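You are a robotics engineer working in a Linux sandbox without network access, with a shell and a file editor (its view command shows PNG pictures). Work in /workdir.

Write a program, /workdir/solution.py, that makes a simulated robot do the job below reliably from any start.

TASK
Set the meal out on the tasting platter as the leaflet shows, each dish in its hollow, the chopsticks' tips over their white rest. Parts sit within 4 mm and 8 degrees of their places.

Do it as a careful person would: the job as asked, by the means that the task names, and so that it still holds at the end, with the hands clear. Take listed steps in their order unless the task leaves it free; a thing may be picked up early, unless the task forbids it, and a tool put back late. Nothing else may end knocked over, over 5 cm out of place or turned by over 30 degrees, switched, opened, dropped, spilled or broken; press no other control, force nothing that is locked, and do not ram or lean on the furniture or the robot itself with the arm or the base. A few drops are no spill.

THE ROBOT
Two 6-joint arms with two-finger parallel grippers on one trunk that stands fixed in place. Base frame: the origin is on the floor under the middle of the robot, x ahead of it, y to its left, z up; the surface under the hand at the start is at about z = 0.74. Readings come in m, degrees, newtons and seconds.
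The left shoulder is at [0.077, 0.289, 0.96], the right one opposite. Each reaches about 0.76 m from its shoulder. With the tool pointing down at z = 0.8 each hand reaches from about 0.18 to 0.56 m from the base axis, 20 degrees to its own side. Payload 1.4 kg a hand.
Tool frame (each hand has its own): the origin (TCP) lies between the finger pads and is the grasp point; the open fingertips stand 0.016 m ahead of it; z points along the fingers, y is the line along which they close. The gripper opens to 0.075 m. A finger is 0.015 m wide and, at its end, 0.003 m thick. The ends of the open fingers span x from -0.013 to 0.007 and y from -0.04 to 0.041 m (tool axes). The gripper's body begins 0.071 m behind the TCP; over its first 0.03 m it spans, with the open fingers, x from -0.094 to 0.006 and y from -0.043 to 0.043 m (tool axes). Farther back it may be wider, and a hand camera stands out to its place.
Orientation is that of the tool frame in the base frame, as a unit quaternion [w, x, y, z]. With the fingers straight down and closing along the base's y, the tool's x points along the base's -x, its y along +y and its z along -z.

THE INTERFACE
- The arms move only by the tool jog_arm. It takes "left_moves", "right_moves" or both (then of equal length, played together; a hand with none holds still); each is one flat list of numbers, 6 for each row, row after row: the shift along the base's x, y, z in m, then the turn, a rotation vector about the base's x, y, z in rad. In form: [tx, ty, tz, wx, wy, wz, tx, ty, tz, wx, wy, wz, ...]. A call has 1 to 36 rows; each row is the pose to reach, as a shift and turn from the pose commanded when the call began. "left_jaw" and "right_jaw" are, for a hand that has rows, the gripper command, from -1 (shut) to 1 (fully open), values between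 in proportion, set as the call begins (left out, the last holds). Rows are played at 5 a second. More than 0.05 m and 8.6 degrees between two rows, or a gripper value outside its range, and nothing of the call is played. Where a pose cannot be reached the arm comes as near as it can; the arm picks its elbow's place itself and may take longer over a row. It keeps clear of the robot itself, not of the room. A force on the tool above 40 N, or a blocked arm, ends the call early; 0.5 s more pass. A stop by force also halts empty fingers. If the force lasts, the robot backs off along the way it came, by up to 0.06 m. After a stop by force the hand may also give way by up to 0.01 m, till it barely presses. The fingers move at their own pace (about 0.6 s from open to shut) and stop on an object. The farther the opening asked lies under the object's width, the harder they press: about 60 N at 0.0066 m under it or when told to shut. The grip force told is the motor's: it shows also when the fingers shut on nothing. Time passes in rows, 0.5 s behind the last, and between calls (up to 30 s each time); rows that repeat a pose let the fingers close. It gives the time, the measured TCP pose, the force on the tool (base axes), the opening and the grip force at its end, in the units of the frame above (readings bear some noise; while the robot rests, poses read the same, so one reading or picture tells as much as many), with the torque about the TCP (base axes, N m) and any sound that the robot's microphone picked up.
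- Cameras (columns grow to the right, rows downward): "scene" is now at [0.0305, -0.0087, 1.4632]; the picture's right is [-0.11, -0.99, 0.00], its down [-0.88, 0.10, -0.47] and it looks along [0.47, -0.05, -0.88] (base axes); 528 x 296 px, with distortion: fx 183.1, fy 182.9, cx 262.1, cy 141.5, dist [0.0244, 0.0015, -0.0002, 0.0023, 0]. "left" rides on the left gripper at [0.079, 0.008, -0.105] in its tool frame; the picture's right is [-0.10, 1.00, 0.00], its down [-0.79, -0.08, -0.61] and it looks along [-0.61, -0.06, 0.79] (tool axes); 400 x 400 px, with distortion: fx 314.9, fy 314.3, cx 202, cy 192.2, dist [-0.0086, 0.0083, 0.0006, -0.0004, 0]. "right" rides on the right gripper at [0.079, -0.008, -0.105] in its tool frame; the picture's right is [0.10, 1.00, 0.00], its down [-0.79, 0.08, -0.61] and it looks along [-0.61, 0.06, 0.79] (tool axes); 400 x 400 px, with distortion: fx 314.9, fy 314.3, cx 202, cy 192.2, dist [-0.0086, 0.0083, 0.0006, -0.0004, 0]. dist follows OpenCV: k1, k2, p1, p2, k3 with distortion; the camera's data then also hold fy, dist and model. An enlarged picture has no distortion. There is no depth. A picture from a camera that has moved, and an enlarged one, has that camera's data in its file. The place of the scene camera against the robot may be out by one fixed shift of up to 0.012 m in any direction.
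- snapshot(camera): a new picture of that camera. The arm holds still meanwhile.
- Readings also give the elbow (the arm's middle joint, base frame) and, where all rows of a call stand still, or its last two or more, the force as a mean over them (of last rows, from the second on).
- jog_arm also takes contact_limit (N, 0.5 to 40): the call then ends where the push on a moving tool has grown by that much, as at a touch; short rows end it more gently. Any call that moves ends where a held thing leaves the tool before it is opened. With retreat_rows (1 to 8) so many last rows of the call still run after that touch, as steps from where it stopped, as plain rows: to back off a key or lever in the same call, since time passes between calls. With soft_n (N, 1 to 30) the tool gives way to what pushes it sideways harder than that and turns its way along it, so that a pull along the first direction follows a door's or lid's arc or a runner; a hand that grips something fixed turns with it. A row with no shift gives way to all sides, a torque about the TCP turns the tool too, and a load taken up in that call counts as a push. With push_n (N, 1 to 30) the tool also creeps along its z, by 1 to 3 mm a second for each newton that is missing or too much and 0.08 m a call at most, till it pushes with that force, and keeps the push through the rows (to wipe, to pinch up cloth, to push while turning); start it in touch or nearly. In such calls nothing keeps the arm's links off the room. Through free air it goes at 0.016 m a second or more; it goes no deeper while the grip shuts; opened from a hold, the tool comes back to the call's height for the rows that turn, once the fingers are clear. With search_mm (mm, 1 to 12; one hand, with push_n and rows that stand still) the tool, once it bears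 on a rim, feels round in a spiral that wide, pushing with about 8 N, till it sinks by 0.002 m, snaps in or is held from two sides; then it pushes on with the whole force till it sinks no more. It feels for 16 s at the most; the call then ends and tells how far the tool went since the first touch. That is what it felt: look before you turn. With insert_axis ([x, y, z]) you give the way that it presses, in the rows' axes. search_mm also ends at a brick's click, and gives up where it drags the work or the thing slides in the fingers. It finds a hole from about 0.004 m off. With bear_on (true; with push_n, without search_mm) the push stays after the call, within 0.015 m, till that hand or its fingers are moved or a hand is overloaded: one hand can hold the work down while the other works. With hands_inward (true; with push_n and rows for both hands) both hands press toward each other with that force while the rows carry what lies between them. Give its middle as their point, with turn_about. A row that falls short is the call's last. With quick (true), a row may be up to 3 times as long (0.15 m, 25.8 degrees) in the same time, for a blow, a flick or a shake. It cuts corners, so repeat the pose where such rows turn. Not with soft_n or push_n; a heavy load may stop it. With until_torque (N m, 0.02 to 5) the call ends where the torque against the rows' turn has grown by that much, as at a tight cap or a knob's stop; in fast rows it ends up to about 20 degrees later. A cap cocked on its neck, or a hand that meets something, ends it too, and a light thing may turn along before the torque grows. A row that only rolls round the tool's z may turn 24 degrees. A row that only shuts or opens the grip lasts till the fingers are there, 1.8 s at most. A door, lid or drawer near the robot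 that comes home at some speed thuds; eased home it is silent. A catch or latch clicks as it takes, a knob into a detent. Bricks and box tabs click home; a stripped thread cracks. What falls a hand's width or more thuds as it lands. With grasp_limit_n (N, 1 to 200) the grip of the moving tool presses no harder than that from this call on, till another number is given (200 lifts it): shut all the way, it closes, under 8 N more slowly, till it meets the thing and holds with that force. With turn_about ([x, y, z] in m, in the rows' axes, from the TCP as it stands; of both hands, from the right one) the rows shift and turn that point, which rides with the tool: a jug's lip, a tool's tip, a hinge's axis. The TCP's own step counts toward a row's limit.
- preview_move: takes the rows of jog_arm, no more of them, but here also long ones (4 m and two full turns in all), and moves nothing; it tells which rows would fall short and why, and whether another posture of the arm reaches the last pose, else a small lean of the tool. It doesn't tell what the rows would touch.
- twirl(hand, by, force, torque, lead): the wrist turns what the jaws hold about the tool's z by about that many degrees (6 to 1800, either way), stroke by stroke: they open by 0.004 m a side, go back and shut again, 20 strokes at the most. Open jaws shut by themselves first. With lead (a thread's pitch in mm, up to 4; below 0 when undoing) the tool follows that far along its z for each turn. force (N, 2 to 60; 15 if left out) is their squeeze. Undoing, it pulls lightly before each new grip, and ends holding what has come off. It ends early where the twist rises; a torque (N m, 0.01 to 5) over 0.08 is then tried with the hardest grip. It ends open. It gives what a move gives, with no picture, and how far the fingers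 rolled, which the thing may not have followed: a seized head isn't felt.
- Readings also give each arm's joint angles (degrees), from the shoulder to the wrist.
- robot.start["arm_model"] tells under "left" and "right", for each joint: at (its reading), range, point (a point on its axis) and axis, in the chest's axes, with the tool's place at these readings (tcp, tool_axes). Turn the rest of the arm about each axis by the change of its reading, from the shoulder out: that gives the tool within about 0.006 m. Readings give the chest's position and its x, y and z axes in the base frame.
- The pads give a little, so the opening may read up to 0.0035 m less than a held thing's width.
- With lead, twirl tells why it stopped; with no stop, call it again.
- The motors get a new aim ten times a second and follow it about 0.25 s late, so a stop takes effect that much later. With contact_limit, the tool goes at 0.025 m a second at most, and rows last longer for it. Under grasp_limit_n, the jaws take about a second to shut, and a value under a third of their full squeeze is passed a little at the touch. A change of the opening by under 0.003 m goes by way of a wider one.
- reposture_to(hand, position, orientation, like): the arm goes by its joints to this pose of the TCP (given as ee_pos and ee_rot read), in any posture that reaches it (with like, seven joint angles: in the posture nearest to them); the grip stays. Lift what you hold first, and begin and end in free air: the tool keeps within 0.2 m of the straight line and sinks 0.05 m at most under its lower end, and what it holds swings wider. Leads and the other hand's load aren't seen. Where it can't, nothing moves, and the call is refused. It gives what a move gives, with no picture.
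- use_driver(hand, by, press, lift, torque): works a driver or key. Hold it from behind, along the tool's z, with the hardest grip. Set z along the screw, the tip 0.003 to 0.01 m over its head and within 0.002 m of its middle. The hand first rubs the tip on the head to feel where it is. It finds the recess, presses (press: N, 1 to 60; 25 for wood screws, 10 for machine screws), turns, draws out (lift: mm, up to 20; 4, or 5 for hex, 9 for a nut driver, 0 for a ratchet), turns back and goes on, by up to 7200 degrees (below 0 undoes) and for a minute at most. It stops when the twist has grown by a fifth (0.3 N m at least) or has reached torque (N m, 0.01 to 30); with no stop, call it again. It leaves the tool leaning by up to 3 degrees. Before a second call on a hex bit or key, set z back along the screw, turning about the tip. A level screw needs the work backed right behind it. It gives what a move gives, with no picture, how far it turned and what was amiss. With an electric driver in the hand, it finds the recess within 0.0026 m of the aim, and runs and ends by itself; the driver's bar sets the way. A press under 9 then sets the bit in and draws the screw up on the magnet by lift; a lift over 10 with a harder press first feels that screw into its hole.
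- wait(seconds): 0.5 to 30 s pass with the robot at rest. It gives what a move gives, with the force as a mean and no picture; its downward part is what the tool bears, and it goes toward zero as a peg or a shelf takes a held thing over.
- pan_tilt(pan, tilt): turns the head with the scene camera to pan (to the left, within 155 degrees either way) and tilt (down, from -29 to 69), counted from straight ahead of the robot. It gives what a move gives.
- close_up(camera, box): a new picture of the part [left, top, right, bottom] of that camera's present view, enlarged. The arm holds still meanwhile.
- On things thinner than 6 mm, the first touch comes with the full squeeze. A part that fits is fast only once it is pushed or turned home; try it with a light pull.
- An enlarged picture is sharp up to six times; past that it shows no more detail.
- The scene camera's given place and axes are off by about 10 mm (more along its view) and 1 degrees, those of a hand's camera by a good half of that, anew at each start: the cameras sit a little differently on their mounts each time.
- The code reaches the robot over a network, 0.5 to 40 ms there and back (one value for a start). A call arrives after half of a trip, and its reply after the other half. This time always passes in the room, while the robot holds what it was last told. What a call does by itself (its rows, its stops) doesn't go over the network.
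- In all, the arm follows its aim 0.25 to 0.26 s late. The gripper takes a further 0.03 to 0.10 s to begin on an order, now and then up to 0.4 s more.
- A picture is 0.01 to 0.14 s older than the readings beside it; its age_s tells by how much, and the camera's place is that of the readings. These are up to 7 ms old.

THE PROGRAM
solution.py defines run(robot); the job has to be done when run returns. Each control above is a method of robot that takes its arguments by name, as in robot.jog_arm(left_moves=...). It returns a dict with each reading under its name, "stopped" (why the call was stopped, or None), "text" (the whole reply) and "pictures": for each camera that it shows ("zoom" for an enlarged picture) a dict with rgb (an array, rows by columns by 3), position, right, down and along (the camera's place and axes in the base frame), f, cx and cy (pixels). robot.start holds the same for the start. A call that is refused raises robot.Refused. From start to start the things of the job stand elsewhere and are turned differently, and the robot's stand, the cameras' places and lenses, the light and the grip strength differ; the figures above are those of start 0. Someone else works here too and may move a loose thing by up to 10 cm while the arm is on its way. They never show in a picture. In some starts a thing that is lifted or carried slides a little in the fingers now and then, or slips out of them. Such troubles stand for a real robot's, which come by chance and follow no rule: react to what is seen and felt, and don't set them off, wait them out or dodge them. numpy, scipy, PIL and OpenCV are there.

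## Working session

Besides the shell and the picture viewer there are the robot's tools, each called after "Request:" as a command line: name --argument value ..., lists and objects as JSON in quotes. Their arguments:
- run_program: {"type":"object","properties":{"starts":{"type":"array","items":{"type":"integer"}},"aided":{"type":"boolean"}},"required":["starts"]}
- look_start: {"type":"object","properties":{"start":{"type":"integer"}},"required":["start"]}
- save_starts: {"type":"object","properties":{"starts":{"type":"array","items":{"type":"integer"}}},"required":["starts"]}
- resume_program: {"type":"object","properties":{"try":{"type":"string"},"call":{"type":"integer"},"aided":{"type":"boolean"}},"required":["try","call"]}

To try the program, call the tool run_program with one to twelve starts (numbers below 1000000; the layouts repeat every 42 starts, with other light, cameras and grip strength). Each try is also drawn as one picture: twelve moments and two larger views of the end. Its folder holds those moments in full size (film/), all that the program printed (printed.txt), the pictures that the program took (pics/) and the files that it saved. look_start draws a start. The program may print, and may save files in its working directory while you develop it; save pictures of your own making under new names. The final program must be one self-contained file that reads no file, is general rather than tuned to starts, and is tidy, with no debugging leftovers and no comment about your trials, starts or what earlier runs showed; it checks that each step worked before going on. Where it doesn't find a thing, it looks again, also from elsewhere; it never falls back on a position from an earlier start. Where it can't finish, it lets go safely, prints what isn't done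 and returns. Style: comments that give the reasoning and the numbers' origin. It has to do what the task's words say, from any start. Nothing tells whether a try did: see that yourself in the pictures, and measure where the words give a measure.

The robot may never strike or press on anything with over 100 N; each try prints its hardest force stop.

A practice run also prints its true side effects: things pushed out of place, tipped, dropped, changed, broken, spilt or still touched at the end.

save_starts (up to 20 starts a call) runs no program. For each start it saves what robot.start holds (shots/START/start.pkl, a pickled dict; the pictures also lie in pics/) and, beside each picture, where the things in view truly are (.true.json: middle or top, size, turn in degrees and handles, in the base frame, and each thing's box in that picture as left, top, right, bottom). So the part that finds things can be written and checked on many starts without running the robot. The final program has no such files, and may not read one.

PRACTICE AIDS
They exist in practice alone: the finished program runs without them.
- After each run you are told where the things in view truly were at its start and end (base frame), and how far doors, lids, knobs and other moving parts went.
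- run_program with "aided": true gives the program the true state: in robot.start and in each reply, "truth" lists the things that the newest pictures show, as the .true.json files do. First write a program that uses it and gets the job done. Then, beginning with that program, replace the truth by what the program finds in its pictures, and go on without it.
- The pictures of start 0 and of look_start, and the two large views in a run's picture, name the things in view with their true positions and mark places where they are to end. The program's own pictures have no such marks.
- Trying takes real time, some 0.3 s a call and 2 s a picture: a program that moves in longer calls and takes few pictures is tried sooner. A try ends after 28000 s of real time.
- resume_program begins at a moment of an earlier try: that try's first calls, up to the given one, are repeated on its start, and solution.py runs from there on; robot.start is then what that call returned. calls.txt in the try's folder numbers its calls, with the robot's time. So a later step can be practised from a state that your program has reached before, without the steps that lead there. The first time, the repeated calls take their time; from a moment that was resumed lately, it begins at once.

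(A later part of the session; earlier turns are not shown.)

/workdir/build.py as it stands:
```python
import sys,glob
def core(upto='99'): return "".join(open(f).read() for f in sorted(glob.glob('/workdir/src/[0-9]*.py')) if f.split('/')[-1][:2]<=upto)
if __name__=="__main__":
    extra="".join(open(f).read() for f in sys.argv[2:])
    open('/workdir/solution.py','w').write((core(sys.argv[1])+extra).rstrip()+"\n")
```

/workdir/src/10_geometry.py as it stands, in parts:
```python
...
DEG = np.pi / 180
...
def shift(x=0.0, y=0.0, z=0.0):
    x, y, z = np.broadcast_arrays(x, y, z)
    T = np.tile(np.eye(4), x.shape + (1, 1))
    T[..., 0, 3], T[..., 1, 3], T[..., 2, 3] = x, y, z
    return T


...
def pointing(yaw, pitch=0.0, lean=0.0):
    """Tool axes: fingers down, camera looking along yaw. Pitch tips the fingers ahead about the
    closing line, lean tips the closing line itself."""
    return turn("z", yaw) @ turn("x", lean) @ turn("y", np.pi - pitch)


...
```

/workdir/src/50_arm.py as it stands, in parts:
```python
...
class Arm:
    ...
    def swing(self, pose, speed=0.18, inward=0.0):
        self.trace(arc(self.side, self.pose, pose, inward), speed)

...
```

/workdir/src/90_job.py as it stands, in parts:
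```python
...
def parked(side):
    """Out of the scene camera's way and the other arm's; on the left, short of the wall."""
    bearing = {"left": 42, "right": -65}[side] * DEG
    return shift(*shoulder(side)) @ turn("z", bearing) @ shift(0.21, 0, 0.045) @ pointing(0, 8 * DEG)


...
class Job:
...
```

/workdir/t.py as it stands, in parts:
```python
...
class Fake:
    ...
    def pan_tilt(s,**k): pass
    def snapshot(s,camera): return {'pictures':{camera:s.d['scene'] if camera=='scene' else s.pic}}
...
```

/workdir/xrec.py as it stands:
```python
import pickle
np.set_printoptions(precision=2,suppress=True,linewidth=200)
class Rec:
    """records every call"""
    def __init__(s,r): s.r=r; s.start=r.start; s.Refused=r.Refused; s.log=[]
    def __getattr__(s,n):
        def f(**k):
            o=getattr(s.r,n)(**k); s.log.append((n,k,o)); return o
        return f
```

Request:
run_program --starts '[0,3,4,5,6,7,8,15]' --aided true

```text
start 0: the program ran to its end; ended at 524 s after 352 calls; force stops 0; side effects: none; picture: runs/013_start0/film.png
truly, at the start (base frame, m): tasting platter middle [0.504, -0.111, 0.76], turned -92.0 degrees; nori sushi piece middle [0.606, 0.345, 0.752], turned -150.0 degrees; cucumber sushi piece middle [0.338, 0.206, 0.752], turned -47.0 degrees; sesame sushi piece middle [0.487, 0.157, 0.756], turned 106.0 degrees; nori sushi piece middle [0.524, 0.349, 0.752], turned -137.0 degrees; cucumber sushi piece middle [0.342, 0.309, 0.752], turned 32.0 degrees; lasagne square middle [0.505, -0.495, 0.762], turned -120.0 degrees; peanut sauce pot middle [0.665, -0.467, 0.756], turned 123.0 degrees; mint summer roll middle [0.493, -0.408, 0.762], turned 9.0 degrees; small cookie sandwich middle [0.389,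 -0.479, 0.761], turned 122.0 degrees; chopstick rest middle [0.289, -0.26, 0.751], turned 171.0 degrees; red chopstick middle [0.298, -0.024, 0.761], turned -83.0 degrees; red chopstick middle [0.322, -0.02, 0.761], turned -83.0 degrees; chopstick holder middle [0.312, -0.037, 0.751], turned -83.0 degrees; takeaway tray middle [0.453, -0.46, 0.745], turned -81.0 degrees; sushi tray middle [0.5, 0.21, 0.745], turned -90.0 degrees
truly, at the end (base frame, m): tasting platter middle [0.504, -0.111, 0.76], turned -92.0 degrees; nori sushi piece middle [0.479, -0.191, 0.771], turned 163.0 degrees; cucumber sushi piece middle [0.479, -0.245, 0.771], turned -107.0 degrees; sesame sushi piece middle [0.481, -0.137, 0.771], turned 148.0 degrees; sesame sushi piece middle [0.484, -0.083, 0.771], turned 59.0 degrees; nori sushi piece middle [0.488, 0.025, 0.771], turned 179.0 degrees; cucumber sushi piece middle [0.486, -0.03, 0.771], turned 13.0 degrees; lasagne square middle [0.575, 0.011, 0.777], turned -92.0 degrees; peanut sauce pot middle [0.573, -0.065, 0.774], turned 164.0 degrees; mint summer roll middle [0.567, -0.149, 0.777], turned -92.0 degrees; small cookie sandwich middle [0.564, -0.246, 0.776], turned -123.0 degrees; chopstick rest middle [0.42, -0.068, 0.77], turned -93.0 degrees; red chopstick middle [0.406, -0.108, 0.78], turned -92.0 degrees; red chopstick middle [0.431, -0.108, 0.78], turned -92.0 degrees; takeaway tray middle [0.453, -0.46, 0.745], turned -81.0 degrees

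start 3: the program ran to its end; ended at 492 s after 332 calls; force stops 0; side effects: none; picture: runs/013_start3/film.png
truly, at the start (base frame, m): tasting platter middle [0.489, -0.007, 0.76], turned -93.0 degrees; nori sushi piece middle [0.447, 0.479, 0.752], turned -106.0 degrees; cucumber sushi piece middle [0.291, 0.432, 0.752], turned 8.0 degrees; sesame sushi piece middle [0.537, 0.439, 0.752], turned -179.0 degrees; sesame sushi piece middle [0.366, 0.31, 0.756], turned -27.0 degrees; nori sushi piece middle [0.613, 0.292, 0.752], turned 6.0 degrees; cucumber sushi piece middle [0.65, 0.395, 0.752], turned -53.0 degrees; lasagne square middle [0.359, -0.449, 0.758], turned 99.0 degrees; peanut sauce pot middle [0.471, -0.488, 0.756], turned 150.0 degrees; mint summer roll middle [0.603, -0.267, 0.759], turned 131.0 degrees; small cookie sandwich middle [0.474, -0.343, 0.761], turned 177.0 degrees; chopstick rest middle [0.32, -0.103, 0.751], turned -27.0 degrees; red chopstick middle [0.292, 0.077, 0.761], turned -94.0 degrees; red chopstick middle [0.316, 0.076, 0.761], turned -94.0 degrees; takeaway tray middle [0.448, -0.322, 0.745], turned -91.0 degrees; sushi tray middle [0.435, 0.298, 0.745], turned -88.0 degrees
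truly, at the end (base frame, m): tasting platter middle [0.489, -0.007, 0.76], turned -93.0 degrees; nori sushi piece middle [0.473, 0.13, 0.771], turned -153.0 degrees; cucumber sushi piece middle [0.471, 0.075, 0.771], turned -79.0 degrees; sesame sushi piece middle [0.465, -0.033, 0.771], turned -67.0 degrees; sesame sushi piece middle [0.467, 0.022, 0.771], turned -139.0 degrees; nori sushi piece middle [0.463, -0.087, 0.771], turned -48.0 degrees; cucumber sushi piece middle [0.46, -0.14, 0.771], turned -108.0 degrees; lasagne square middle [0.562, 0.113, 0.777], turned 177.0 degrees; mint summer roll middle [0.554, -0.045, 0.777], turned -93.0 degrees; small cookie sandwich middle [0.547, -0.144, 0.776], turned -48.0 degrees; chopstick rest middle [0.32, -0.103, 0.751], turned -27.0 degrees; red chopstick middle [0.292, 0.077, 0.761], turned -94.0 degrees; red chopstick middle [0.316, 0.076, 0.761], turned -94.0 degrees; chopstick holder middle [0.303, 0.062, 0.751], turned -94.0 degrees; takeaway tray middle [0.444, -0.324, 0.745], turned -90.0 degrees; leaflet middle [0.777, -0.095, 0.873], turned -87.0 degrees
tr(s.r,n)(**k); s.log.append((n,k,o)); return o
           ~~~~~~~~~~~~^^
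Refused: row 1 steps farther than a row can; nothing moved

start 4: the program ran to its end; ended at 540 s after 378 calls; force stops 0; side effects: none; picture: runs/013_start4/film.png
truly, at the start (base frame, m): tasting platter middle [0.518, -0.097, 0.76], turned -90.0 degrees; nori sushi piece middle [0.709, 0.258, 0.752], turned -175.0 degrees; cucumber sushi piece middle [0.436, 0.152, 0.756], turned -53.0 degrees; sesame sushi piece middle [0.615, 0.357, 0.752], turned -137.0 degrees; sesame sushi piece middle [0.529, 0.234, 0.756], turned -130.0 degrees; nori sushi piece middle [0.719, 0.099, 0.752], turned 47.0 degrees; cucumber sushi piece middle [0.309, 0.16, 0.752], turned -111.0 degrees; lasagne square middle [0.365, -0.369, 0.758], turned 128.0 degrees; peanut sauce pot middle [0.408, -0.554, 0.756], turned 177.0 degrees; mint summer roll middle [0.521, -0.357, 0.762], turned 81.0 degrees; small cookie sandwich middle [0.61, -0.592, 0.757], turned -149.0 degrees; chopstick rest middle [0.334, -0.513, 0.751], turned 4.0 degrees; red chopstick middle [0.304, -0.155, 0.761], turned -76.0 degrees; red chopstick middle [0.328, -0.149, 0.761], turned -76.0 degrees; chopstick holder middle [0.32, -0.166, 0.751], turned -76.0 degrees; sushi tray middle [0.5, 0.21, 0.745], turned -90.0 degrees
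truly, at the end (base frame, m): tasting platter middle [0.518, -0.097, 0.76], turned -90.0 degrees; nori sushi piece middle [0.497, 0.038, 0.771], turned 149.0 degrees; cucumber sushi piece middle [0.496, -0.016, 0.771], turned -77.0 degrees; sesame sushi piece middle [0.497, -0.07, 0.771], turned 164.0 degrees; sesame sushi piece middle [0.497, -0.124, 0.771], turned 179.0 degrees; nori sushi piece middle [0.496, -0.177, 0.771], turned 14.0 degrees; cucumber sushi piece middle [0.496, -0.231, 0.771], turned -90.0 degrees; lasagne square middle [0.586, 0.027, 0.777], turned 179.0 degrees; peanut sauce pot middle [0.584, -0.05, 0.774], turned -120.0 degrees; mint summer roll middle [0.583, -0.134, 0.777], turned 90.0 degrees; small cookie sandwich middle [0.582, -0.23, 0.776], turned -106.0 degrees; chopstick rest middle [0.432, -0.057, 0.77], turned 89.0 degrees; red chopstick middle [0.421, -0.094, 0.78], turned -90.0 degrees; red chopstick middle [0.444, -0.096, 0.78], turned -90.0 degrees; chopstick holder middle [0.313, -0.168, 0.751], turned -76.0 degrees

start 5: the program ran to its end; ended at 293 s after 204 calls; force stops 0; side effects: none; picture: runs/013_start5/film.png
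truly, at the start (base frame, m): tasting platter middle [0.501, 0.004, 0.76], turned -91.0 degrees; cucumber sushi piece middle [0.44, 0.43, 0.752], turned 73.0 degrees; sesame sushi piece middle [0.599, 0.234, 0.752], turned 20.0 degrees; sesame sushi piece middle [0.367, 0.41, 0.752], turned 177.0 degrees; cucumber sushi piece middle [0.294, 0.226, 0.752], turned 81.0 degrees; lasagne square middle [0.271, -0.4, 0.758], turned 60.0 degrees; peanut sauce pot middle [0.531, -0.349, 0.76], turned -166.0 degrees; mint summer roll middle [0.685, -0.265, 0.758], turned -125.0 degrees; small cookie sandwich middle [0.262, -0.23, 0.757], turned -16.0 degrees; chopstick rest middle [0.257, -0.09, 0.751], turned 160.0 degrees; red chopstick middle [0.277, 0.062, 0.761], turned -69.0 degrees; red chopstick middle [0.299, 0.07, 0.761], turned -69.0 degrees; chopstick holder middle [0.294, 0.052, 0.751], turned -69.0 degrees; sushi tray middle [0.45, 0.31, 0.745], turned -90.0 degrees; takeaway tray middle [0.45, -0.325, 0.745], turned -90.0 degrees
truly, at the end (base frame, m): tasting platter middle [0.501, 0.004, 0.76], turned -91.0 degrees; nori sushi piece middle [0.638, 0.314, 0.752], turned 56.0 degrees; cucumber sushi piece middle [0.44, 0.43, 0.752], turned 73.0 degrees; sesame sushi piece middle [0.599, 0.234, 0.752], turned 20.0 degrees; sesame sushi piece middle [0.367, 0.41, 0.752], turned 177.0 degrees; nori sushi piece middle [0.501, 0.273, 0.756], turned -68.0 degrees; cucumber sushi piece middle [0.294, 0.226, 0.752], turned 81.0 degrees; lasagne square middle [0.57, 0.127, 0.777], turned 179.0 degrees; peanut sauce pot middle [0.567, 0.05, 0.774], turned -121.0 degrees; mint summer roll middle [0.685, -0.265, 0.758], turned -125.0 degrees; small cookie sandwich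 middle [0.254, -0.228, 0.757], turned 1.0 degrees; chopstick rest middle [0.257, -0.09, 0.751], turned 160.0 degrees; red chopstick middle [0.277, 0.062, 0.761], turned -69.0 degrees; red chopstick middle [0.299, 0.07, 0.761], turned -69.0 degrees; takeaway tray middle [0.45, -0.325, 0.745], turned -90.0 degrees; chopstick holder middle [0.294, 0.052, 0.751], turned -69.0 degrees
tr(s.r,n)(**k); s.log.append((n,k,o)); return o
           ~~~~~~~~~~~~^^
Refused: row 1 steps farther than a row can; nothing moved

start 6: the program ran to its end; ended at 875 s after 664 calls; force stops 0; side effects: none; picture: runs/013_start6/film.png
truly, at the start (base frame, m): tasting platter middle [0.429, -0.051, 0.76], turned -93.0 degrees; nori sushi piece middle [0.227, 0.191, 0.752], turned -120.0 degrees; cucumber sushi piece middle [0.271, 0.387, 0.752], turned 137.0 degrees; sesame sushi piece middle [0.456, 0.388, 0.752], turned -85.0 degrees; sesame sushi piece middle [0.379, 0.19, 0.756], turned -5.0 degrees; cucumber sushi piece middle [0.456, 0.248, 0.756], turned 17.0 degrees; lasagne square middle [0.553, -0.416, 0.758], turned 34.0 degrees; peanut sauce pot middle [0.433, -0.444, 0.76], turned 73.0 degrees; mint summer roll middle [0.421, -0.335, 0.762], turned 72.0 degrees; small cookie sandwich middle [0.65, -0.291, 0.757], turned 165.0 degrees; chopstick rest middle [0.216, -0.441, 0.751], turned 168.0 degrees; red chopstick middle [0.23, 0.042, 0.761], turned -96.0 degrees; red chopstick middle [0.254, 0.04, 0.761], turned -96.0 degrees; takeaway tray middle [0.4, -0.375, 0.745], turned -90.0 degrees; chopstick holder middle [0.24, 0.026, 0.751], turned -96.0 degrees; sushi tray middle [0.407, 0.24, 0.745], turned -92.0 degrees
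truly, at the end (base frame, m): tasting platter middle [0.429, -0.051, 0.76], turned -93.0 degrees; nori sushi piece middle [0.413, 0.085, 0.771], turned -123.0 degrees; cucumber sushi piece middle [0.4, -0.184, 0.771], turned 116.0 degrees; sesame sushi piece middle [0.404, -0.078, 0.771], turned -153.0 degrees; sesame sushi piece middle [0.408, -0.022, 0.771], turned -78.0 degrees; nori sushi piece middle [0.403, -0.13, 0.771], turned 125.0 degrees; cucumber sushi piece middle [0.412, 0.031, 0.771], turned -2.0 degrees; lasagne square middle [0.5, 0.07, 0.777], turned 88.0 degrees; peanut sauce pot middle [0.498, -0.006, 0.774], turned 130.0 degrees; mint summer roll middle [0.493, -0.091, 0.777], turned 87.0 degrees; small cookie sandwich middle [0.488, -0.187, 0.776], turned 177.0 degrees; chopstick rest middle [0.345, -0.006, 0.77], turned -93.0 degrees; red chopstick middle [0.23, 0.042, 0.761], turned -96.0 degrees; red chopstick middle [0.254, 0.04, 0.761], turned -96.0 degrees; takeaway tray middle [0.399, -0.375, 0.745], turned -90.0 degrees; sushi tray middle [0.407, 0.24, 0.745], turned -92.0 degrees

start 7: the program ran to its end; ended at 528 s after 365 calls; force stops 0; side effects: none; picture: runs/013_start7/film.png
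truly, at the start (base frame, m): tasting platter middle [0.512, -0.106, 0.76], turned -90.0 degrees; nori sushi piece middle [0.459, 0.174, 0.756], turned 130.0 degrees; cucumber sushi piece middle [0.427, 0.343, 0.752], turned 68.0 degrees; sesame sushi piece middle [0.498, 0.372, 0.752], turned 37.0 degrees; sesame sushi piece middle [0.328, 0.152, 0.752], turned -111.0 degrees; nori sushi piece middle [0.339, 0.303, 0.752], turned 131.0 degrees; cucumber sushi piece middle [0.744, 0.231, 0.752], turned -87.0 degrees; lasagne square middle [0.354, -0.474, 0.762], turned -97.0 degrees; mint summer roll middle [0.487, -0.406, 0.762], turned -10.0 degrees; small cookie sandwich middle [0.387, -0.399, 0.761], turned -8.0 degrees; chopstick rest middle [0.331, -0.244, 0.751], turned -113.0 degrees; red chopstick middle [0.299, -0.071, 0.761], turned -85.0 degrees; red chopstick middle [0.322, -0.069, 0.761], turned -85.0 degrees; chopstick holder middle [0.312, -0.085, 0.751], turned -85.0 degrees; sushi tray middle [0.5, 0.21, 0.745], turned -90.0 degrees; takeaway tray middle [0.433, -0.442, 0.745], turned -100.0 degrees
truly, at the end (base frame, m): tasting platter middle [0.512, -0.106, 0.76], turned -90.0 degrees; nori sushi piece middle [0.489, 0.029, 0.771], turned 120.0 degrees; cucumber sushi piece middle [0.49, -0.026, 0.771], turned 15.0 degrees; sesame sushi piece middle [0.489, -0.08, 0.771], turned -29.0 degrees; sesame sushi piece middle [0.49, -0.132, 0.771], turned -15.0 degrees; nori sushi piece middle [0.491, -0.187, 0.771], turned 135.0 degrees; cucumber sushi piece middle [0.492, -0.241, 0.771], turned -136.0 degrees; lasagne square middle [0.577, 0.019, 0.777], turned -90.0 degrees; peanut sauce pot middle [0.576, -0.058, 0.774], turned -44.0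 degrees; mint summer roll middle [0.579, -0.141, 0.777], turned -90.0 degrees; small cookie sandwich middle [0.579, -0.239, 0.776], turned -90.0 degrees; chopstick rest middle [0.426, -0.067, 0.77], turned -90.0 degrees; red chopstick middle [0.415, -0.106, 0.78], turned -90.0 degrees; red chopstick middle [0.438, -0.107, 0.78], turned -90.0 degrees; takeaway tray middle [0.433, -0.442, 0.745], turned -100.0 degrees

start 8: the program ran to its end; ended at 565 s after 383 calls; force stops 0; side effects: none; picture: runs/013_start8/film.png
truly, at the start (base frame, m): tasting platter middle [0.425, -0.011, 0.76], turned -85.0 degrees; nori sushi piece middle [0.436, 0.44, 0.752], turned -92.0 degrees; cucumber sushi piece middle [0.359, 0.435, 0.752], turned -107.0 degrees; sesame sushi piece middle [0.435, 0.259, 0.756], turned -173.0 degrees; sesame sushi piece middle [0.226, 0.297, 0.752], turned -175.0 degrees; nori sushi piece middle [0.565, 0.284, 0.752], turned 27.0 degrees; cucumber sushi piece middle [0.244, 0.408, 0.752], turned 109.0 degrees; lasagne square middle [0.376, -0.346, 0.762], turned 167.0 degrees; peanut sauce pot middle [0.322, -0.466, 0.756], turned -108.0 degrees; mint summer roll middle [0.476, -0.285, 0.762], turned -9.0 degrees; small cookie sandwich middle [0.503, -0.368, 0.761], turned 79.0 degrees; chopstick rest middle [0.226, -0.372, 0.751], turned -150.0 degrees; red chopstick middle [0.199, 0.12, 0.761], turned -79.0 degrees; red chopstick middle [0.222, 0.124, 0.761], turned -79.0 degrees; chopstick holder middle [0.214, 0.107, 0.751], turned -79.0 degrees; sushi tray middle [0.399, 0.308, 0.745], turned -90.0 degrees
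truly, at the end (base frame, m): tasting platter middle [0.425, -0.011, 0.76], turned -85.0 degrees; nori sushi piece middle [0.389, 0.12, 0.771], turned -145.0 degrees; cucumber sushi piece middle [0.417, -0.148, 0.771], turned 170.0 degrees; sesame sushi piece middle [0.406, -0.041, 0.771], turned 80.0 degrees; sesame sushi piece middle [0.402, 0.014, 0.771], turned 140.0 degrees; nori sushi piece middle [0.412, -0.094, 0.771], turned -9.0 degrees; cucumber sushi piece middle [0.397, 0.067, 0.771], turned 51.0 degrees; lasagne square middle [0.479, 0.12, 0.777], turned -174.0 degrees; peanut sauce pot middle [0.488, 0.043, 0.774], turned -24.0 degrees; mint summer roll middle [0.496, -0.04, 0.777], turned 95.0 degrees; small cookie sandwich middle [0.504, -0.136, 0.776], turned -175.0 degrees; chopstick rest middle [0.337, 0.02, 0.77], turned -85.0 degrees; red chopstick middle [0.195, 0.119, 0.761], turned -78.0 degrees; red chopstick middle [0.221, 0.124, 0.761], turned -78.0 degrees; chopstick holder middle [0.211, 0.107, 0.751], turned -78.0 degrees; sushi tray middle [0.399, 0.308, 0.745], turned -90.0 degrees
tr(s.r,n)(**k); s.log.append((n,k,o)); return o
           ~~~~~~~~~~~~^^
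Refused: row 1 steps farther than a row can; nothing moved

start 15: the program ran to its end; ended at 1090 s after 844 calls; force stops 0; side effects: none; picture: runs/013_start15/film.png
truly, at the start (base frame, m): tasting platter middle [0.46, -0.065, 0.76], turned 94.0 degrees; nori sushi piece middle [0.533, 0.252, 0.756], turned 151.0 degrees; cucumber sushi piece middle [0.644, 0.193, 0.752], turned 98.0 degrees; sesame sushi piece middle [0.609, 0.293, 0.752], turned 172.0 degrees; sesame sushi piece middle [0.286, 0.32, 0.752], turned -173.0 degrees; nori sushi piece middle [0.45, 0.296, 0.756], turned 98.0 degrees; cucumber sushi piece middle [0.474, 0.408, 0.752], turned 96.0 degrees; lasagne square middle [0.386, -0.361, 0.762], turned 133.0 degrees; peanut sauce pot middle [0.314, -0.478, 0.756], turned 60.0 degrees; mint summer roll middle [0.536, -0.391, 0.762], turned -100.0 degrees; small cookie sandwich middle [0.501, -0.546, 0.757], turned 82.0 degrees; chopstick rest middle [0.262, -0.303, 0.751], turned 120.0 degrees; red chopstick middle [0.256, -0.053, 0.761], turned -88.0 degrees; red chopstick middle [0.28, -0.052, 0.761], turned -88.0 degrees; chopstick holder middle [0.269, -0.068, 0.751], turned -88.0 degrees; takeaway tray middle [0.45, -0.375, 0.745], turned -90.0 degrees
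truly, at the end (base frame, m): tasting platter middle [0.464, -0.068, 0.76], turned 93.0 degrees; nori sushi piece middle [0.533, 0.252, 0.756], turned 151.0 degrees; cucumber sushi piece middle [0.644, 0.193, 0.752], turned 98.0 degrees; sesame sushi piece middle [0.609, 0.293, 0.752], turned 172.0 degrees; sesame sushi piece middle [0.286, 0.32, 0.752], turned -173.0 degrees; nori sushi piece middle [0.479, 0.016, 0.774], turned 149.0 degrees; cucumber sushi piece middle [0.474, 0.408, 0.752], turned 96.0 degrees; lasagne square middle [0.402, -0.193, 0.777], turned -177.0 degrees; peanut sauce pot middle [0.399, -0.117, 0.774], turned 123.0 degrees; mint summer roll middle [0.392, -0.033, 0.777], turned 93.0 degrees; small cookie sandwich middle [0.39, 0.062, 0.776], turned 172.0 degrees; chopstick rest middle [0.262, -0.303, 0.751], turned 120.0 degrees; red chopstick middle [0.256, -0.053, 0.761], turned -88.0 degrees; red chopstick middle [0.28, -0.052, 0.761], turned -88.0 degrees; sushi tray middle [0.45, 0.26, 0.745], turned -90.0 degrees; takeaway tray middle [0.451, -0.375, 0.745], turned -90.0 degrees
```

```bash
cd /workdir && cat > show.sh <<'E'
for d in runs/$1*; do echo "== $d"; grep -v -E "^(at grasp|over|down|grip|tilted \[\])" $d/log.txt | cut -c1-130 | tr '\n' '|' | sed 's/  */ /g; s/--- /\n/g; s/ sushi//g' | grep -E "${2:-.}"; done
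E
bash show.sh 013 'truth|TROUBLE|platter|calib|CALL|relay|Trace|tight'
```

```text
== runs/013_start0
leaflet [ 0.71 -0.15] -8.0 edge 0.542 [] 21|calibrated left 9 9|calibrated right 9 7|
== runs/013_start15
leaflet [ 0.65 -0.16] 8.0 edge 0.594 [] 13|calibrated left 8 8|calibrated right 9 7|
cookie 0.169 right| truth-guess [-3.79 -3.95 0.27] yaw 0.941 tilt 1| truth-guess [ 0.85 -0.48 3. ] yaw 1.565 tilt 6|put [-0.53 -0.82 3. ] 0.0|
cookie 0.001 left| truth-guess [0. 0. 0.] yaw 1.565 tilt 6| truth-guess [0. 0. 0.] yaw 1.565 tilt 6| truth-guess [-0.19 -0.58 -0.63] yaw 1.608 tilt 7| platter 0.444 59| truth-guess [1.48 1.24 1.19] yaw 1.81 tilt 6| platter 0.432 48| truth-guess [-1.72 0.25 -0.75] yaw 1.524 tilt 7| platter 0.496 65| truth-guess [-0.07 -0.65 -0.32] yaw 1.691 tilt 6| truth-guess [-0.34 -0.59 3. ] yaw 1.648 tilt 6|put [-0.59 0.42 3. ] 0.0|
cookie 0.001 left| truth-guess [0. 0. 0.] yaw 1.648 tilt 6| truth-guess [0. 0. 0.] yaw 1.648 tilt 6| platter 0.531 77| truth-guess [ 0.04 -0.06 0.4 ] yaw 1.672 tilt 7| truth-guess [ 0.69 0.4 -0.08] yaw 1.662 tilt 6| truth-guess [-0.46 -0.65 3. ] yaw 1.704 tilt 6|put [-0.65 0.54 3. ] 0.0|
cookie 0.001 left| truth-guess [0. 0. 0.] yaw 1.704 tilt 6| truth-guess [0. 0. 0.] yaw 1.704 tilt 6| truth-guess [ 0.12 -0.32 0.55] yaw 1.736 tilt 6| platter 0.532 67| truth-guess [-0.14 1.1 -0.04] yaw 1.963 tilt 6| truth-guess [-0.12 -0.28 -0.36] yaw 1.542 tilt 6| truth-guess [0.42 0.28 3. ] yaw 1.754 tilt 6|put [ 0.25 -0.41 3. ] 0.0|
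cookie 0.001 left| truth-guess [0. 0. 0.] yaw 1.754 tilt 6| truth-guess [0. 0. 0.] yaw 1.754 tilt 6| truth-guess [-0.21 0.28 0.24] yaw 2.811 tilt 6| truth-guess [ 0.86 -0.28 -0.07] yaw 2.571 tilt 5| platter 0.526 71| truth-guess [-0.46 0.53 0.62] yaw 2.865 tilt 7| truth-guess [ 0.29 -0.46 -0.72] yaw 2.768 tilt 7| truth-guess [-0.74 0.66 0.11] yaw 2.724 tilt 7| truth-guess [0.34 0.24 3. ] yaw 2.792 tilt 6|put [ 0.2 -0.32 3. ] 0.0|
cookie 0.001 left| truth-guess [0. 0. 0.] yaw 2.792 tilt 6| truth-guess [0. 0. 0.] yaw 2.792 tilt 6| truth-guess [ 0.68 -0.12 0.21] yaw 2.843 tilt 6| platter 0.542 83| truth-guess [ 0.32 0.52 -0.64] yaw 2.843 tilt 5| truth-guess [ 0.01 -0.59 -0.12] yaw 2.799 tilt 6| truth-guess [ 0.11 -0.2 0.82] yaw 2.854 tilt 6| truth-guess [-0.54 0.36 -0.24] yaw 2.97 tilt 6| truth-guess [-2.75 2.19 3. ] yaw 2.83 tilt 8|put [2.33 2.65 3. ] 0.0|
cookie 0.001 left| truth-guess [0. 0. 0.] yaw 2.83 tilt 8| truth-guess [0. 0. 0.] yaw 2.83 tilt 8| truth-guess [ 1.07 -0.77 0.95] yaw 3.833 tilt 7| truth-guess [-0.39 0.02 -0.04] yaw 3.801 tilt 8| truth-guess [ 0.49 -0.47 -0.45] yaw 3.842 tilt 6| truth-guess [-0.81 0.16 3. ] yaw 3.858 tilt 7|put [0.19 0.82 3. ] 0.0|
cookie 0.001 left| truth-guess [0. 0. 0.] yaw 3.858 tilt 7| truth-guess [0. 0. 0.] yaw 3.858 tilt 7| truth-guess [ 0.62 0.53 -0.09] yaw 3.868 tilt 7| truth-guess [-0.26 -0.23 0.06] yaw 3.86 tilt 6| truth-guess [-0.85 0.14 3. ] yaw 3.877 tilt 6|put [0.17 0.87 3. ] 0.0|
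cookie 0.001 left| truth-guess [0. 0. 0.] yaw 3.877 tilt 6| truth-guess [0. 0. 0.] yaw 3.877 tilt 6| truth-guess [0.94 0.15 0.4 ] yaw 3.715 tilt 6| truth-guess [ 0.06 -0.52 -0.54] yaw 3.714 tilt 6| truth-guess [-1.9 1.11 3. ] yaw 3.896 tilt 7|put [1.2 1.86 3. ] 0.0|
cookie 0.001 left| truth-guess [0. 0. 0.] yaw 3.896 tilt 7| truth-guess [0. 0. 0.] yaw 3.896 tilt 7| truth-guess [ 0.12 -0.18 1.08] yaw 3.978 tilt 7| truth-guess [ 0.54 -0.49 -0.22] yaw 3.985 tilt 6| truth-guess [ 0.21 0.53 -0.36] yaw 3.86 tilt 7| truth-guess [-0.59 -0.1 0.23] yaw 3.754 tilt 7| truth-guess [-0.01 -0.12 -0.09] yaw 3.821 tilt 6| truth-guess [0.06 0.09 3. ] yaw 3.915 tilt 6|put [ 0.08 -0.05 3. ] 0.0|
cookie 0.001 left| truth-guess [0. 0. 0.] yaw 3.915 tilt 6| truth-guess [0. 0. 0.] yaw 3.915 tilt 6| truth-guess [ 0.67 0.57 -0.29] yaw 3.908 tilt 6| truth-guess [-0.06 -0.73 0.02] yaw 3.909 tilt 5| truth-guess [-0.44 0.01 0.6 ] yaw 3.853 tilt 6| truth-guess [ 0.31 0.79 -0.65] yaw 3.843 tilt 6| truth-guess [ 1.03 -0.93 2. ] yaw 3.928 tilt 6|put [-0.99 -0.97 2. ] 0.0|
summer roll 0.413 right| truth-guess [ 6.5 -4.8 0.43] yaw -0.091 tilt 1|put [-0.46 0.17 0. ] 0.066|
nori 0.201 left| platter 0.513 58| truth-guess [-3.67 -2.63 -0.82] yaw 0.115 tilt 1| platter 0.518 58| platter 0.509 59| platter 0.444 72| truth-guess [ 4.6 -2.68 -0.5 ] yaw 0.974 tilt 0|put [-2.92 -4.46 0. ] 0.0|
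nori 0.244 left| platter 0.537 79| truth-guess [-0.68 0.1 -0.19] yaw 1.747 tilt 9| truth-guess [ 1.66 -0.69 2.5 ] yaw 3.936 tilt 9|put [-0.78 -1.63 3. ] 0.0|
nori 0.207 left| truth-guess [ 0. 0. -0.5] yaw 3.936 tilt 9| truth-guess [ 0. 0. -0.5] yaw 3.936 tilt 9| truth-guess [1.44 0.24 0.45] yaw 4.884 tilt 9| truth-guess [-0.52 0.01 -0.72] yaw 4.82 tilt 9| truth-guess [-0.2 -0.92 -0.89] yaw 4.867 tilt 9| truth-guess [ 0.58 0.18 -0.5 ] yaw 4.855 tilt 10| truth-guess [ 0.16 -0.16 -0.8 ] yaw 4.848 tilt 10| truth-guess [ 1.67 -0.68 2.5 ] yaw 4.925 tilt 9|put [-0.77 -1.64 3. ] 0.0|
nori 0.207 left| truth-guess [ 0. 0. -0.5] yaw 4.925 tilt 9| truth-guess [ 0. 0. -0.5] yaw 4.925 tilt 9| truth-guess [1.04 0.27 1.39] yaw 4.985 tilt 9| truth-guess [ 0.56 -0.52 -0.86] yaw 5.682 tilt 9| truth-guess [ 0.13 0.36 -0.24] yaw 5.893 tilt 10| truth-guess [-0.17 0.41 -0.98] yaw 5.862 tilt 9| truth-guess [-0.65 -0.87 -0.49] yaw 5.874 tilt 10| truth-guess [ 5.68 -3.68 -0.5 ] yaw 3.917 tilt 0|put [-3.98 -5.48 0. ] 0.0|
nori 0.244 left| truth-guess [-1.17 0.85 0.03] yaw 4.824 tilt 9| truth-guess [-0.12 0.01 -0.75] yaw 4.828 tilt 10| truth-guess [ 2.67 -0.67 2.5 ] yaw 4.927 tilt 8|put [-0.81 -2.63 3. ] 0.0|
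nori 0.207 left| truth-guess [ 0. 0. -0.5] yaw 4.927 tilt 8| truth-guess [ 0. 0. -0.5] yaw 4.927 tilt 8| truth-guess [ 0.93 1.23 -0.79] yaw 4.895 tilt 8| truth-guess [ 0.15 -0.39 -1.04] yaw 4.868 tilt 9| truth-guess [ 0.18 -0.22 0.07] yaw 4.799 tilt 9| truth-guess [-0.7 0.25 -0.49] yaw 4.583 tilt 10| truth-guess [-0.03 -0.09 -0.2 ] yaw 4.904 tilt 9| truth-guess [ 5.67 -2.67 -0.5 ] yaw 1.922 tilt 0|put [-2.97 -5.52 0. ] 0.0|
nori 0.244 left| truth-guess [ 1.67 -0.66 2.5 ] yaw 2.926 tilt 9|put [-0.75 -1.63 3. ] 0.0|
nori 0.207 left| truth-guess [ 0. 0. -0.5] yaw 2.926 tilt 9| truth-guess [ 0. 0. -0.5] yaw 2.926 tilt 9| truth-guess [ 1.21 0.24 -0.05] yaw 3.835 tilt 9| truth-guess [ 0.3 -0.44 -0.89] yaw 3.734 tilt 9| truth-guess [-0.01 0.79 -0.36] yaw 3.871 tilt 10| truth-guess [-0.42 -0.37 -1.08] yaw 3.972 tilt 9| truth-guess [ 5.66 -2.66 -0.5 ] yaw 1.928 tilt 0|put [-2.96 -5.51 0. ] 0.0|
nori 0.244 left| truth-guess [-0.7 -0.17 -0.37] yaw 2.922 tilt 4| truth-guess [-0.37 0.89 -0.26] yaw 2.921 tilt 8| truth-guess [ 0.6 0.3 -0.75] yaw 3.93 tilt 10| truth-guess [ 5.67 -2.65 -0.5 ] yaw 1.925 tilt 0|put [-2.95 -5.52 0. ] 0.0|
nori 0.244 left| truth-guess [0.32 1.02 0.63] yaw 3.969 tilt 9| truth-guess [ 2.67 -0.65 2.5 ] yaw 3.924 tilt 8|put [-0.79 -2.63 3. ] 0.0|
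nori 0.207 left| truth-guess [ 0. 0. -0.5] yaw 3.924 tilt 8| truth-guess [ 0. 0. -0.5] yaw 3.924 tilt 8| truth-guess [ 2.47 -0.88 -2.78] yaw 5.992 tilt 0| truth-guess [-1.72 1.06 0.55] yaw 6.878 tilt 8| truth-guess [ 0.01 -0.29 -0.63] yaw 6.889 tilt 9| truth-guess [ 0.23 0.23 -1.1 ] yaw 6.935 tilt 9| truth-guess [ 1.67 -0.65 2.5 ] yaw 6.926 tilt 9|put [-0.73 -1.63 3. ] 0.0|
nori 0.207 left| truth-guess [ 0. 0. -0.5] yaw 6.926 tilt 9| truth-guess [ 0. 0. -0.5] yaw 6.926 tilt 9| truth-guess [ 3.71 -1.98 -2.16] yaw -4.959 tilt 0| truth-guess [ 1.66 -0.64 2.5 ] yaw -4.07 tilt 10|put [-0.73 -1.62 3. ] 0.0|leaflet [ 0.64 -0.16] 8.0 edge 0.59 [] 24|tilted [('nori piece', 10)]|
== runs/013_start3
leaflet [ 0.68 -0.1 ] 2.0 edge 0.642 [] 20|calibrated left 9 7|calibrated right 9 7|
lasagne 3.416 right|relay inf 0.834 [ 0.4 -0.15 0.76]|put [ 269.15 -151.43 5. ] 33.044|
cookie 0.494 right| truth-guess [ 0.33 -0.63 -4.19] yaw -0.073 tilt 1|put [ 1.16 -1.06 0. ] 0.0|
summer roll 2.065 right| truth-guess [ -1.21 0.06 -20.69] yaw -0.858 tilt 0|TROUBLE the right arm was stopped: stopped in row 1 (right hand): the held thing left the tool; the commanded pose is now the meas|leaflet [ 0.68 -0.1 ] 2.0 edge 0.642 [] 18|
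== runs/013_start4
leaflet [ 0.73 -0.2 ] -16.0 edge 0.542 [] 33|calibrated left 9 8|calibrated right 9 7|
nori 2.723 left| truth-guess [-15. 97. -0.5] yaw 0.0 tilt 0|TROUBLE moved|leaflet [ 0.73 -0.19] -16.0 edge 0.542 [] 44|
nori 2.306 left| platter 0.466 69| platter 0.547 99|put [-0.33 -0.35 0. ] 0.0|
nori 4.013 left| platter 0.475 29|put [-0.53 0.34 0. ] 0.0|
cucumber 0.711 left| truth-guess [-0.41 0.89 -0.78] yaw -2.4 tilt 4|put [-0.1 -0.99 0. ] 0.0|
chopstick 0.582 right| truth-guess [-3. 0. 0.] yaw 0.0 tilt 0|put [-0.31 -0.49 0. ] 0.535|leaflet [ 0.73 -0.19] -16.0 edge 0.542 [] 64|
== runs/013_start5
leaflet [0.67 0.05] -6.0 edge 0.642 [] 21|calibrated left 9 6|calibrated right 9 7|
sauce pot 2.232 right| truth-guess [-2.94 0.94 -1.1 ] yaw 0.291 tilt 1|put [ 0.15 -1.12 -1. ] 0.0|
lasagne 3.253 right|relay inf 0.697 [ 0.41 -0.12 0.76]|put [ 249.44 -151.11 5. ] 16.336|
cookie 0.742 right|TROUBLE the fingers do not get down beside the cookie|leaflet [0.67 0.05] -6.0 edge 0.642 [] 32|
cookie 0.742 right|TROUBLE the fingers do not get down beside the cookie|leaflet [0.67 0.05] -6.0 edge 0.642 [] 32|
cookie 0.749 right|TROUBLE the fingers do not get down beside the cookie|leaflet [0.67 0.05] -6.0 edge 0.642 [] 32|
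== runs/013_start6
leaflet [ 0.63 -0.02] 14.0 edge 0.594 [] 13|calibrated left 9 7|calibrated right 9 6|
sauce pot 0.672 right| truth-guess [-5.25 -0.41 -3.1 ] yaw -2.245 tilt 1|put [-0.62 0.56 -1. ] 0.0|
lasagne 2.143 right| truth-guess [-3.05 -1.05 -4.46] yaw 0.745 tilt 0|put [ 0.07 -1.39 0. ] 0.967|
nori 0.861 left| truth-guess [-0.36 3.96 0.5 ] yaw -0.031 tilt 1|TROUBLE the left hand has no free way|leaflet [ 0.63 -0.02] 14.0 edge 0.59 [] 27|
nori 0.726 left| truth-guess [ 46. -45. -0.5] yaw -1.0 tilt 0|TROUBLE moved|leaflet [ 0.63 -0.02] 14.0 edge 0.59 [] 33|
nori 2.094 left|TROUBLE the left hand has no free way|leaflet [ 0.63 -0.02] 14.0 edge 0.59 [] 33|
nori 2.094 left|TROUBLE the left hand has no free way|leaflet [ 0.63 -0.02] 14.0 edge 0.59 [] 33|
nori 1.986 left|TROUBLE the left hand has no free way|leaflet [ 0.63 -0.02] 14.0 edge 0.59 [] 30|
nori 1.354 left|TROUBLE the left hand has no free way|leaflet [ 0.63 -0.02] 14.0 edge 0.59 [] 30|
nori 1.354 left|TROUBLE the left arm was stopped: stopped in row 6 (left hand): the held thing left the tool; the commanded pose is now the measur|leaflet [ 0.63 -0.02] 14.0 edge 0.59 [] 30|
nori 1.354 left| truth-guess [-0.11 3.04 0.43] yaw 0.045 tilt 1|TROUBLE the left hand has no free way|leaflet [ 0.63 -0.02] 14.0 edge 0.59 [] 30|
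nori 1.354 left|TROUBLE the left hand has no free way|leaflet [ 0.63 -0.02] 14.0 edge 0.59 [] 29|
nori 1.354 left|TROUBLE the left hand has no free way|leaflet [ 0.63 -0.02] 14.0 edge 0.59 [] 29|
nori 1.354 left|TROUBLE the left hand has no free way|leaflet [ 0.63 -0.02] 14.0 edge 0.59 [] 30|
nori 1.354 left|TROUBLE the left hand has no free way|leaflet [ 0.63 -0.02] 14.0 edge 0.59 [] 30|
nori 1.354 left| truth-guess [-0.88 2.9 0.18] yaw 1.003 tilt 0|TROUBLE the left hand has no free way|leaflet [ 0.63 -0.02] 14.0 edge 0.59 [] 30|
nori 1.354 left|TROUBLE the left hand has no free way|leaflet [ 0.63 -0.02] 14.0 edge 0.59 [] 30|
nori 1.354 left| truth-guess [ 1.66 -3.14 -0.63] yaw -6.987 tilt 0|put [-0.27 -0.17 0. ] 0.0|
cucumber 1.505 left| platter 0.731 57| truth-guess [ 3.29 -1.65 -0.06] yaw -0.829 tilt 0|put [ 0.03 -0.24 0. ] 0.0|
sesame 0.21 left| truth-guess [-0.88 -3.69 -0.62] yaw 0.361 tilt 0|put [ 1.57 -1.87 0. ] 0.0|
white rest 0.412 right| truth-guess [-1.64 -1.9 -4.39] yaw -0.011 tilt 3|put [-0.52 -0.79 0. ] 0.027|
chopstick 0.392 left|TROUBLE the fingers do not get down beside the chopstick|leaflet [ 0.63 -0.02] 14.0 edge 0.59 [] 41|leaflet [ 0.63 -0.02] 14.0 edge 0.59 [] 40|CALL 316 stopped in row 6 (left hand): the held thing left the tool; the commanded pose is now the measured one|
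== runs/013_start7
leaflet [ 0.74 -0.09] -2.0 edge 0.542 [] 15|calibrated left 9 7|calibrated right 9 7|
nori 2.915 left| platter 0.71 66|put [0.21 0.2 0. ] 0.0|
cucumber 3.998 left|relay inf 0.711 [ 0.43 -0.23 0.76]|put [ -7.99 -62.09 5. ] 0.0|
sesame 1.359 left| platter 0.48 24| truth-guess [ 3.53 0.76 -2.38] yaw 0.67 tilt 0|put [ 0.8 -1.11 0. ] 0.0|
== runs/013_start8
leaflet [ 0.6 -0.04] -4.0 edge 0.642 [] 13|calibrated left 9 7|calibrated right 9 6|
sauce pot 0.672 right| truth-guess [-22. -53. -0.5] yaw 1.0 tilt 0|TROUBLE moved|leaflet [ 0.6 -0.04] -4.0 edge 0.642 [] 14|
sauce pot 0.673 right| truth-guess [-2.38 2.27 -2.05] yaw 0.387 tilt 1|put [ 0.16 1.97 -1. ] 0.0|
nori 0.037 left| truth-guess [-2.62 1.81 -2.62] yaw -0.423 tilt 0|put [ 0.66 -1.43 0. ] 0.0|
cucumber 0.038 left| truth-guess [-3.52 -0.19 -0.12] yaw 0.468 tilt 0|put [0.37 1.43 0. ] 0.0|
cucumber 1.353 left| truth-guess [-3.95 1.08 0.11] yaw -0.494 tilt 0|put [1.1 0.37 0. ] 0.0|
sesame 0.175 left| truth-guess [-3.27 2.91 -1.28] yaw -0.562 tilt 1|put [ 1.14 -0.16 0. ] 0.0|
white rest 0.408 right| truth-guess [3.58 1.9 1.21] yaw 0.13 tilt 1|put [0.4 0.92 0. ] 0.596|
chopstick 0.381 left|TROUBLE the fingers do not get down beside the chopstick|leaflet [ 0.6 -0.04] -4.0 edge 0.642 [] 35|
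```

```bash
cd /workdir && cat > x4.py <<'E'
def run(robot):
    robot=Rec(robot); job=Job(robot); out=open('log.txt','w'); R=[]
    for side,arm in job.arms.items(): arm.swing(parked(side))
    for side,y,yaw,pitch in [('right',-0.23,0,0),('right',-0.23,20,0),('left',0.04,-96,0),('left',0.04,-96,-30),('left',0.12,-79,0)]:
        arm=job.arms[side]
        aims=np.array([shift(0.32,y,0.9)@pointing(yaw*DEG,pitch*DEG)]+[shift(x,y,0.77)@pointing(yaw*DEG,pitch*DEG) for x in np.arange(0.32,0.16,-0.01)])
        rows=np.c_[aims[:,:3,3]-arm.aim[:3,3],Rotation.from_matrix(aims[:,:3,:3]@arm.aim[:3,:3].T).as_rotvec()]
        r=robot.preview_move(**{side+'_moves':rows.ravel().tolist()})
        print(side,y,yaw,pitch,[k for k in r],r['text'][:900],'\n',file=out,flush=True)
    robot.pan_tilt(pan=0,tilt=69); robot.snapshot(camera='scene')
E
python3 build.py 90 xrec.py x4.py; grep -B1 -A5 "cookie 0.742" runs/013_start5/log.txt | head -8; grep -A4 "chopstick" runs/013_start8/log.txt | head -12;  grep -A4 "\-\- chopstick" runs/013_start6/log.txt | head -5; grep -A12 "sesame sushi 0.621" runs/013_start3/log.txt | head -9
```

```text
put [-0.02  0.38  0.  ] 0.218
--- cookie 0.742 right
at grasp [-4.55 -1.48 19.51]
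at grasp [-6.01 -2.62 18.55]
at grasp [-7.27 -3.14 18.42]
TROUBLE the fingers do not get down beside the cookie
leaflet [0.67 0.05] -6.0 edge 0.642 [] 32
tilted []
--- chopstick 0.381 left
at grasp [11.75 11.79  9.96]
at grasp [12.3  10.52  9.57]
at grasp [11.36  9.78  9.61]
TROUBLE the fingers do not get down beside the chopstick
leaflet [ 0.6  -0.04] -4.0 edge 0.642 [] 35
tilted []
--- chopstick 0.379 left
at grasp [16.84 12.21 18.84]
at grasp [16.22 11.54 17.82]
at grasp [15.12  8.82 15.76]
TROUBLE the fingers do not get down beside the chopstick
--- chopstick 0.392 left
at grasp [-1.83  3.04 23.26]
at grasp [-2.39  4.23 21.55]
at grasp [-3.33  6.04 20.14]
TROUBLE the fingers do not get down beside the chopstick
--- sesame sushi 0.621 left
at grasp [-0.94  0.11 -0.85]
grip 0.037 8.6
   platter 0.5 21
   truth-guess [ 2.33  2.07 -3.49] yaw -3.256 tilt 2
over [-2.4   2.56  4.67]
over [-2.63  0.92  4.32]
over [-2.48  0.95  5.57]
over [-0.59  0.73  7.27]grep: warning: stray \ before -
```

Request:
run_program --starts '[5]' --aided true

```text
start 5: the program ran to its end; ended at 8 s after 9 calls; force stops 0; side effects: none; picture: runs/014_start5/film.png
truly, at the start (base frame, m): tasting platter middle [0.501, 0.004, 0.76], turned -91.0 degrees; cucumber sushi piece middle [0.44, 0.43, 0.752], turned 73.0 degrees; sesame sushi piece middle [0.599, 0.234, 0.752], turned 20.0 degrees; sesame sushi piece middle [0.367, 0.41, 0.752], turned 177.0 degrees; cucumber sushi piece middle [0.294, 0.226, 0.752], turned 81.0 degrees; lasagne square middle [0.271, -0.4, 0.758], turned 60.0 degrees; peanut sauce pot middle [0.531, -0.349, 0.76], turned -166.0 degrees; mint summer roll middle [0.685, -0.265, 0.758], turned -125.0 degrees; small cookie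 sandwich middle [0.262, -0.23, 0.757], turned -16.0 degrees; chopstick rest middle [0.257, -0.09, 0.751], turned 160.0 degrees; red chopstick middle [0.277, 0.062, 0.761], turned -69.0 degrees; red chopstick middle [0.299, 0.07, 0.761], turned -69.0 degrees; chopstick holder middle [0.294, 0.052, 0.751], turned -69.0 degrees; sushi tray middle [0.45, 0.31, 0.745], turned -90.0 degrees; takeaway tray middle [0.45, -0.325, 0.745], turned -90.0 degrees
truly, at the end (base frame, m): tasting platter middle [0.501, 0.004, 0.76], turned -91.0 degrees; nori sushi piece middle [0.638, 0.314, 0.752], turned 56.0 degrees; cucumber sushi piece middle [0.44, 0.43, 0.752], turned 73.0 degrees; sesame sushi piece middle [0.599, 0.234, 0.752], turned 20.0 degrees; sesame sushi piece middle [0.367, 0.41, 0.752], turned 177.0 degrees; nori sushi piece middle [0.501, 0.273, 0.756], turned -68.0 degrees; cucumber sushi piece middle [0.294, 0.226, 0.752], turned 81.0 degrees; lasagne square middle [0.271, -0.4, 0.758], turned 60.0 degrees; peanut sauce pot middle [0.531, -0.349, 0.76], turned -166.0 degrees; mint summer roll middle [0.685, -0.265, 0.758], turned -125.0 degrees; small cookie sandwich middle [0.262, -0.23, 0.757], turned -16.0 degrees; chopstick rest middle [0.257, -0.09, 0.751], turned 160.0 degrees; red chopstick middle [0.277, 0.062, 0.761], turned -69.0 degrees; red chopstick middle [0.299, 0.07, 0.761], turned -69.0 degrees; sushi tray middle [0.45, 0.31, 0.745], turned -90.0 degrees; takeaway tray middle [0.45, -0.325, 0.745], turned -90.0 degrees
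```

```bash
cd /workdir && cat $(ls -d runs/01[4-9]_start5 | tail -1)/log.txt | cut -c1-700
```

```text
right -0.23 0 0 ['stopped', 'text', 'right hand would fall short', 'truth', 'pictures'] right hand would fall short: row 15, 16, 17 (row 15: the arm would meet the robot's body; short by 0.004 m and 0.0 degrees; no clear posture reaches the last pose from here; it does with the tool turned by [-11.0, 11.0, 0.0] degrees about the base axes) 

right -0.23 20 0 ['stopped', 'text', 'right hand would fall short', 'truth', 'pictures'] right hand would fall short: row 15, 16, 17 (row 15: the arm would meet the robot's body; short by 0.005 m and 0.0 degrees; no clear posture reaches the last pose from here) 

left 0.04 -96 0 ['stopped', 'text', 'left hand would fall short', 'truth', 'pictures'] left hand would fall short: row 11, 12, 13, 14, 15, 16, 17 (row 11: the arm would meet the robot's body; short by 0.006 m and 0.0 degrees; no clear posture reaches the last pose from here) 

left 0.04 -96 -30 ['stopped', 'text', 'left hand would fall short', 'truth', 'pictures'] left hand would fall short: row 1, 11, 12, 13, 14, 15, 16, 17 (row 1: joint 4 at its end (1 is at the shoulder); short by 0.049 m and 16.0 degrees; no clear posture reaches the last pose from here) 

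left 0.12 -79 0 ['stopped', 'text', 'left hand would fall short', 'truth', 'pictures'] left hand would fall short: row 12, 13, 14, 15, 16, 17 (row 12: the arm would meet the robot's body; short by 0.008 m and 0.0 degrees; no clear posture reaches the last pose from here) 
```

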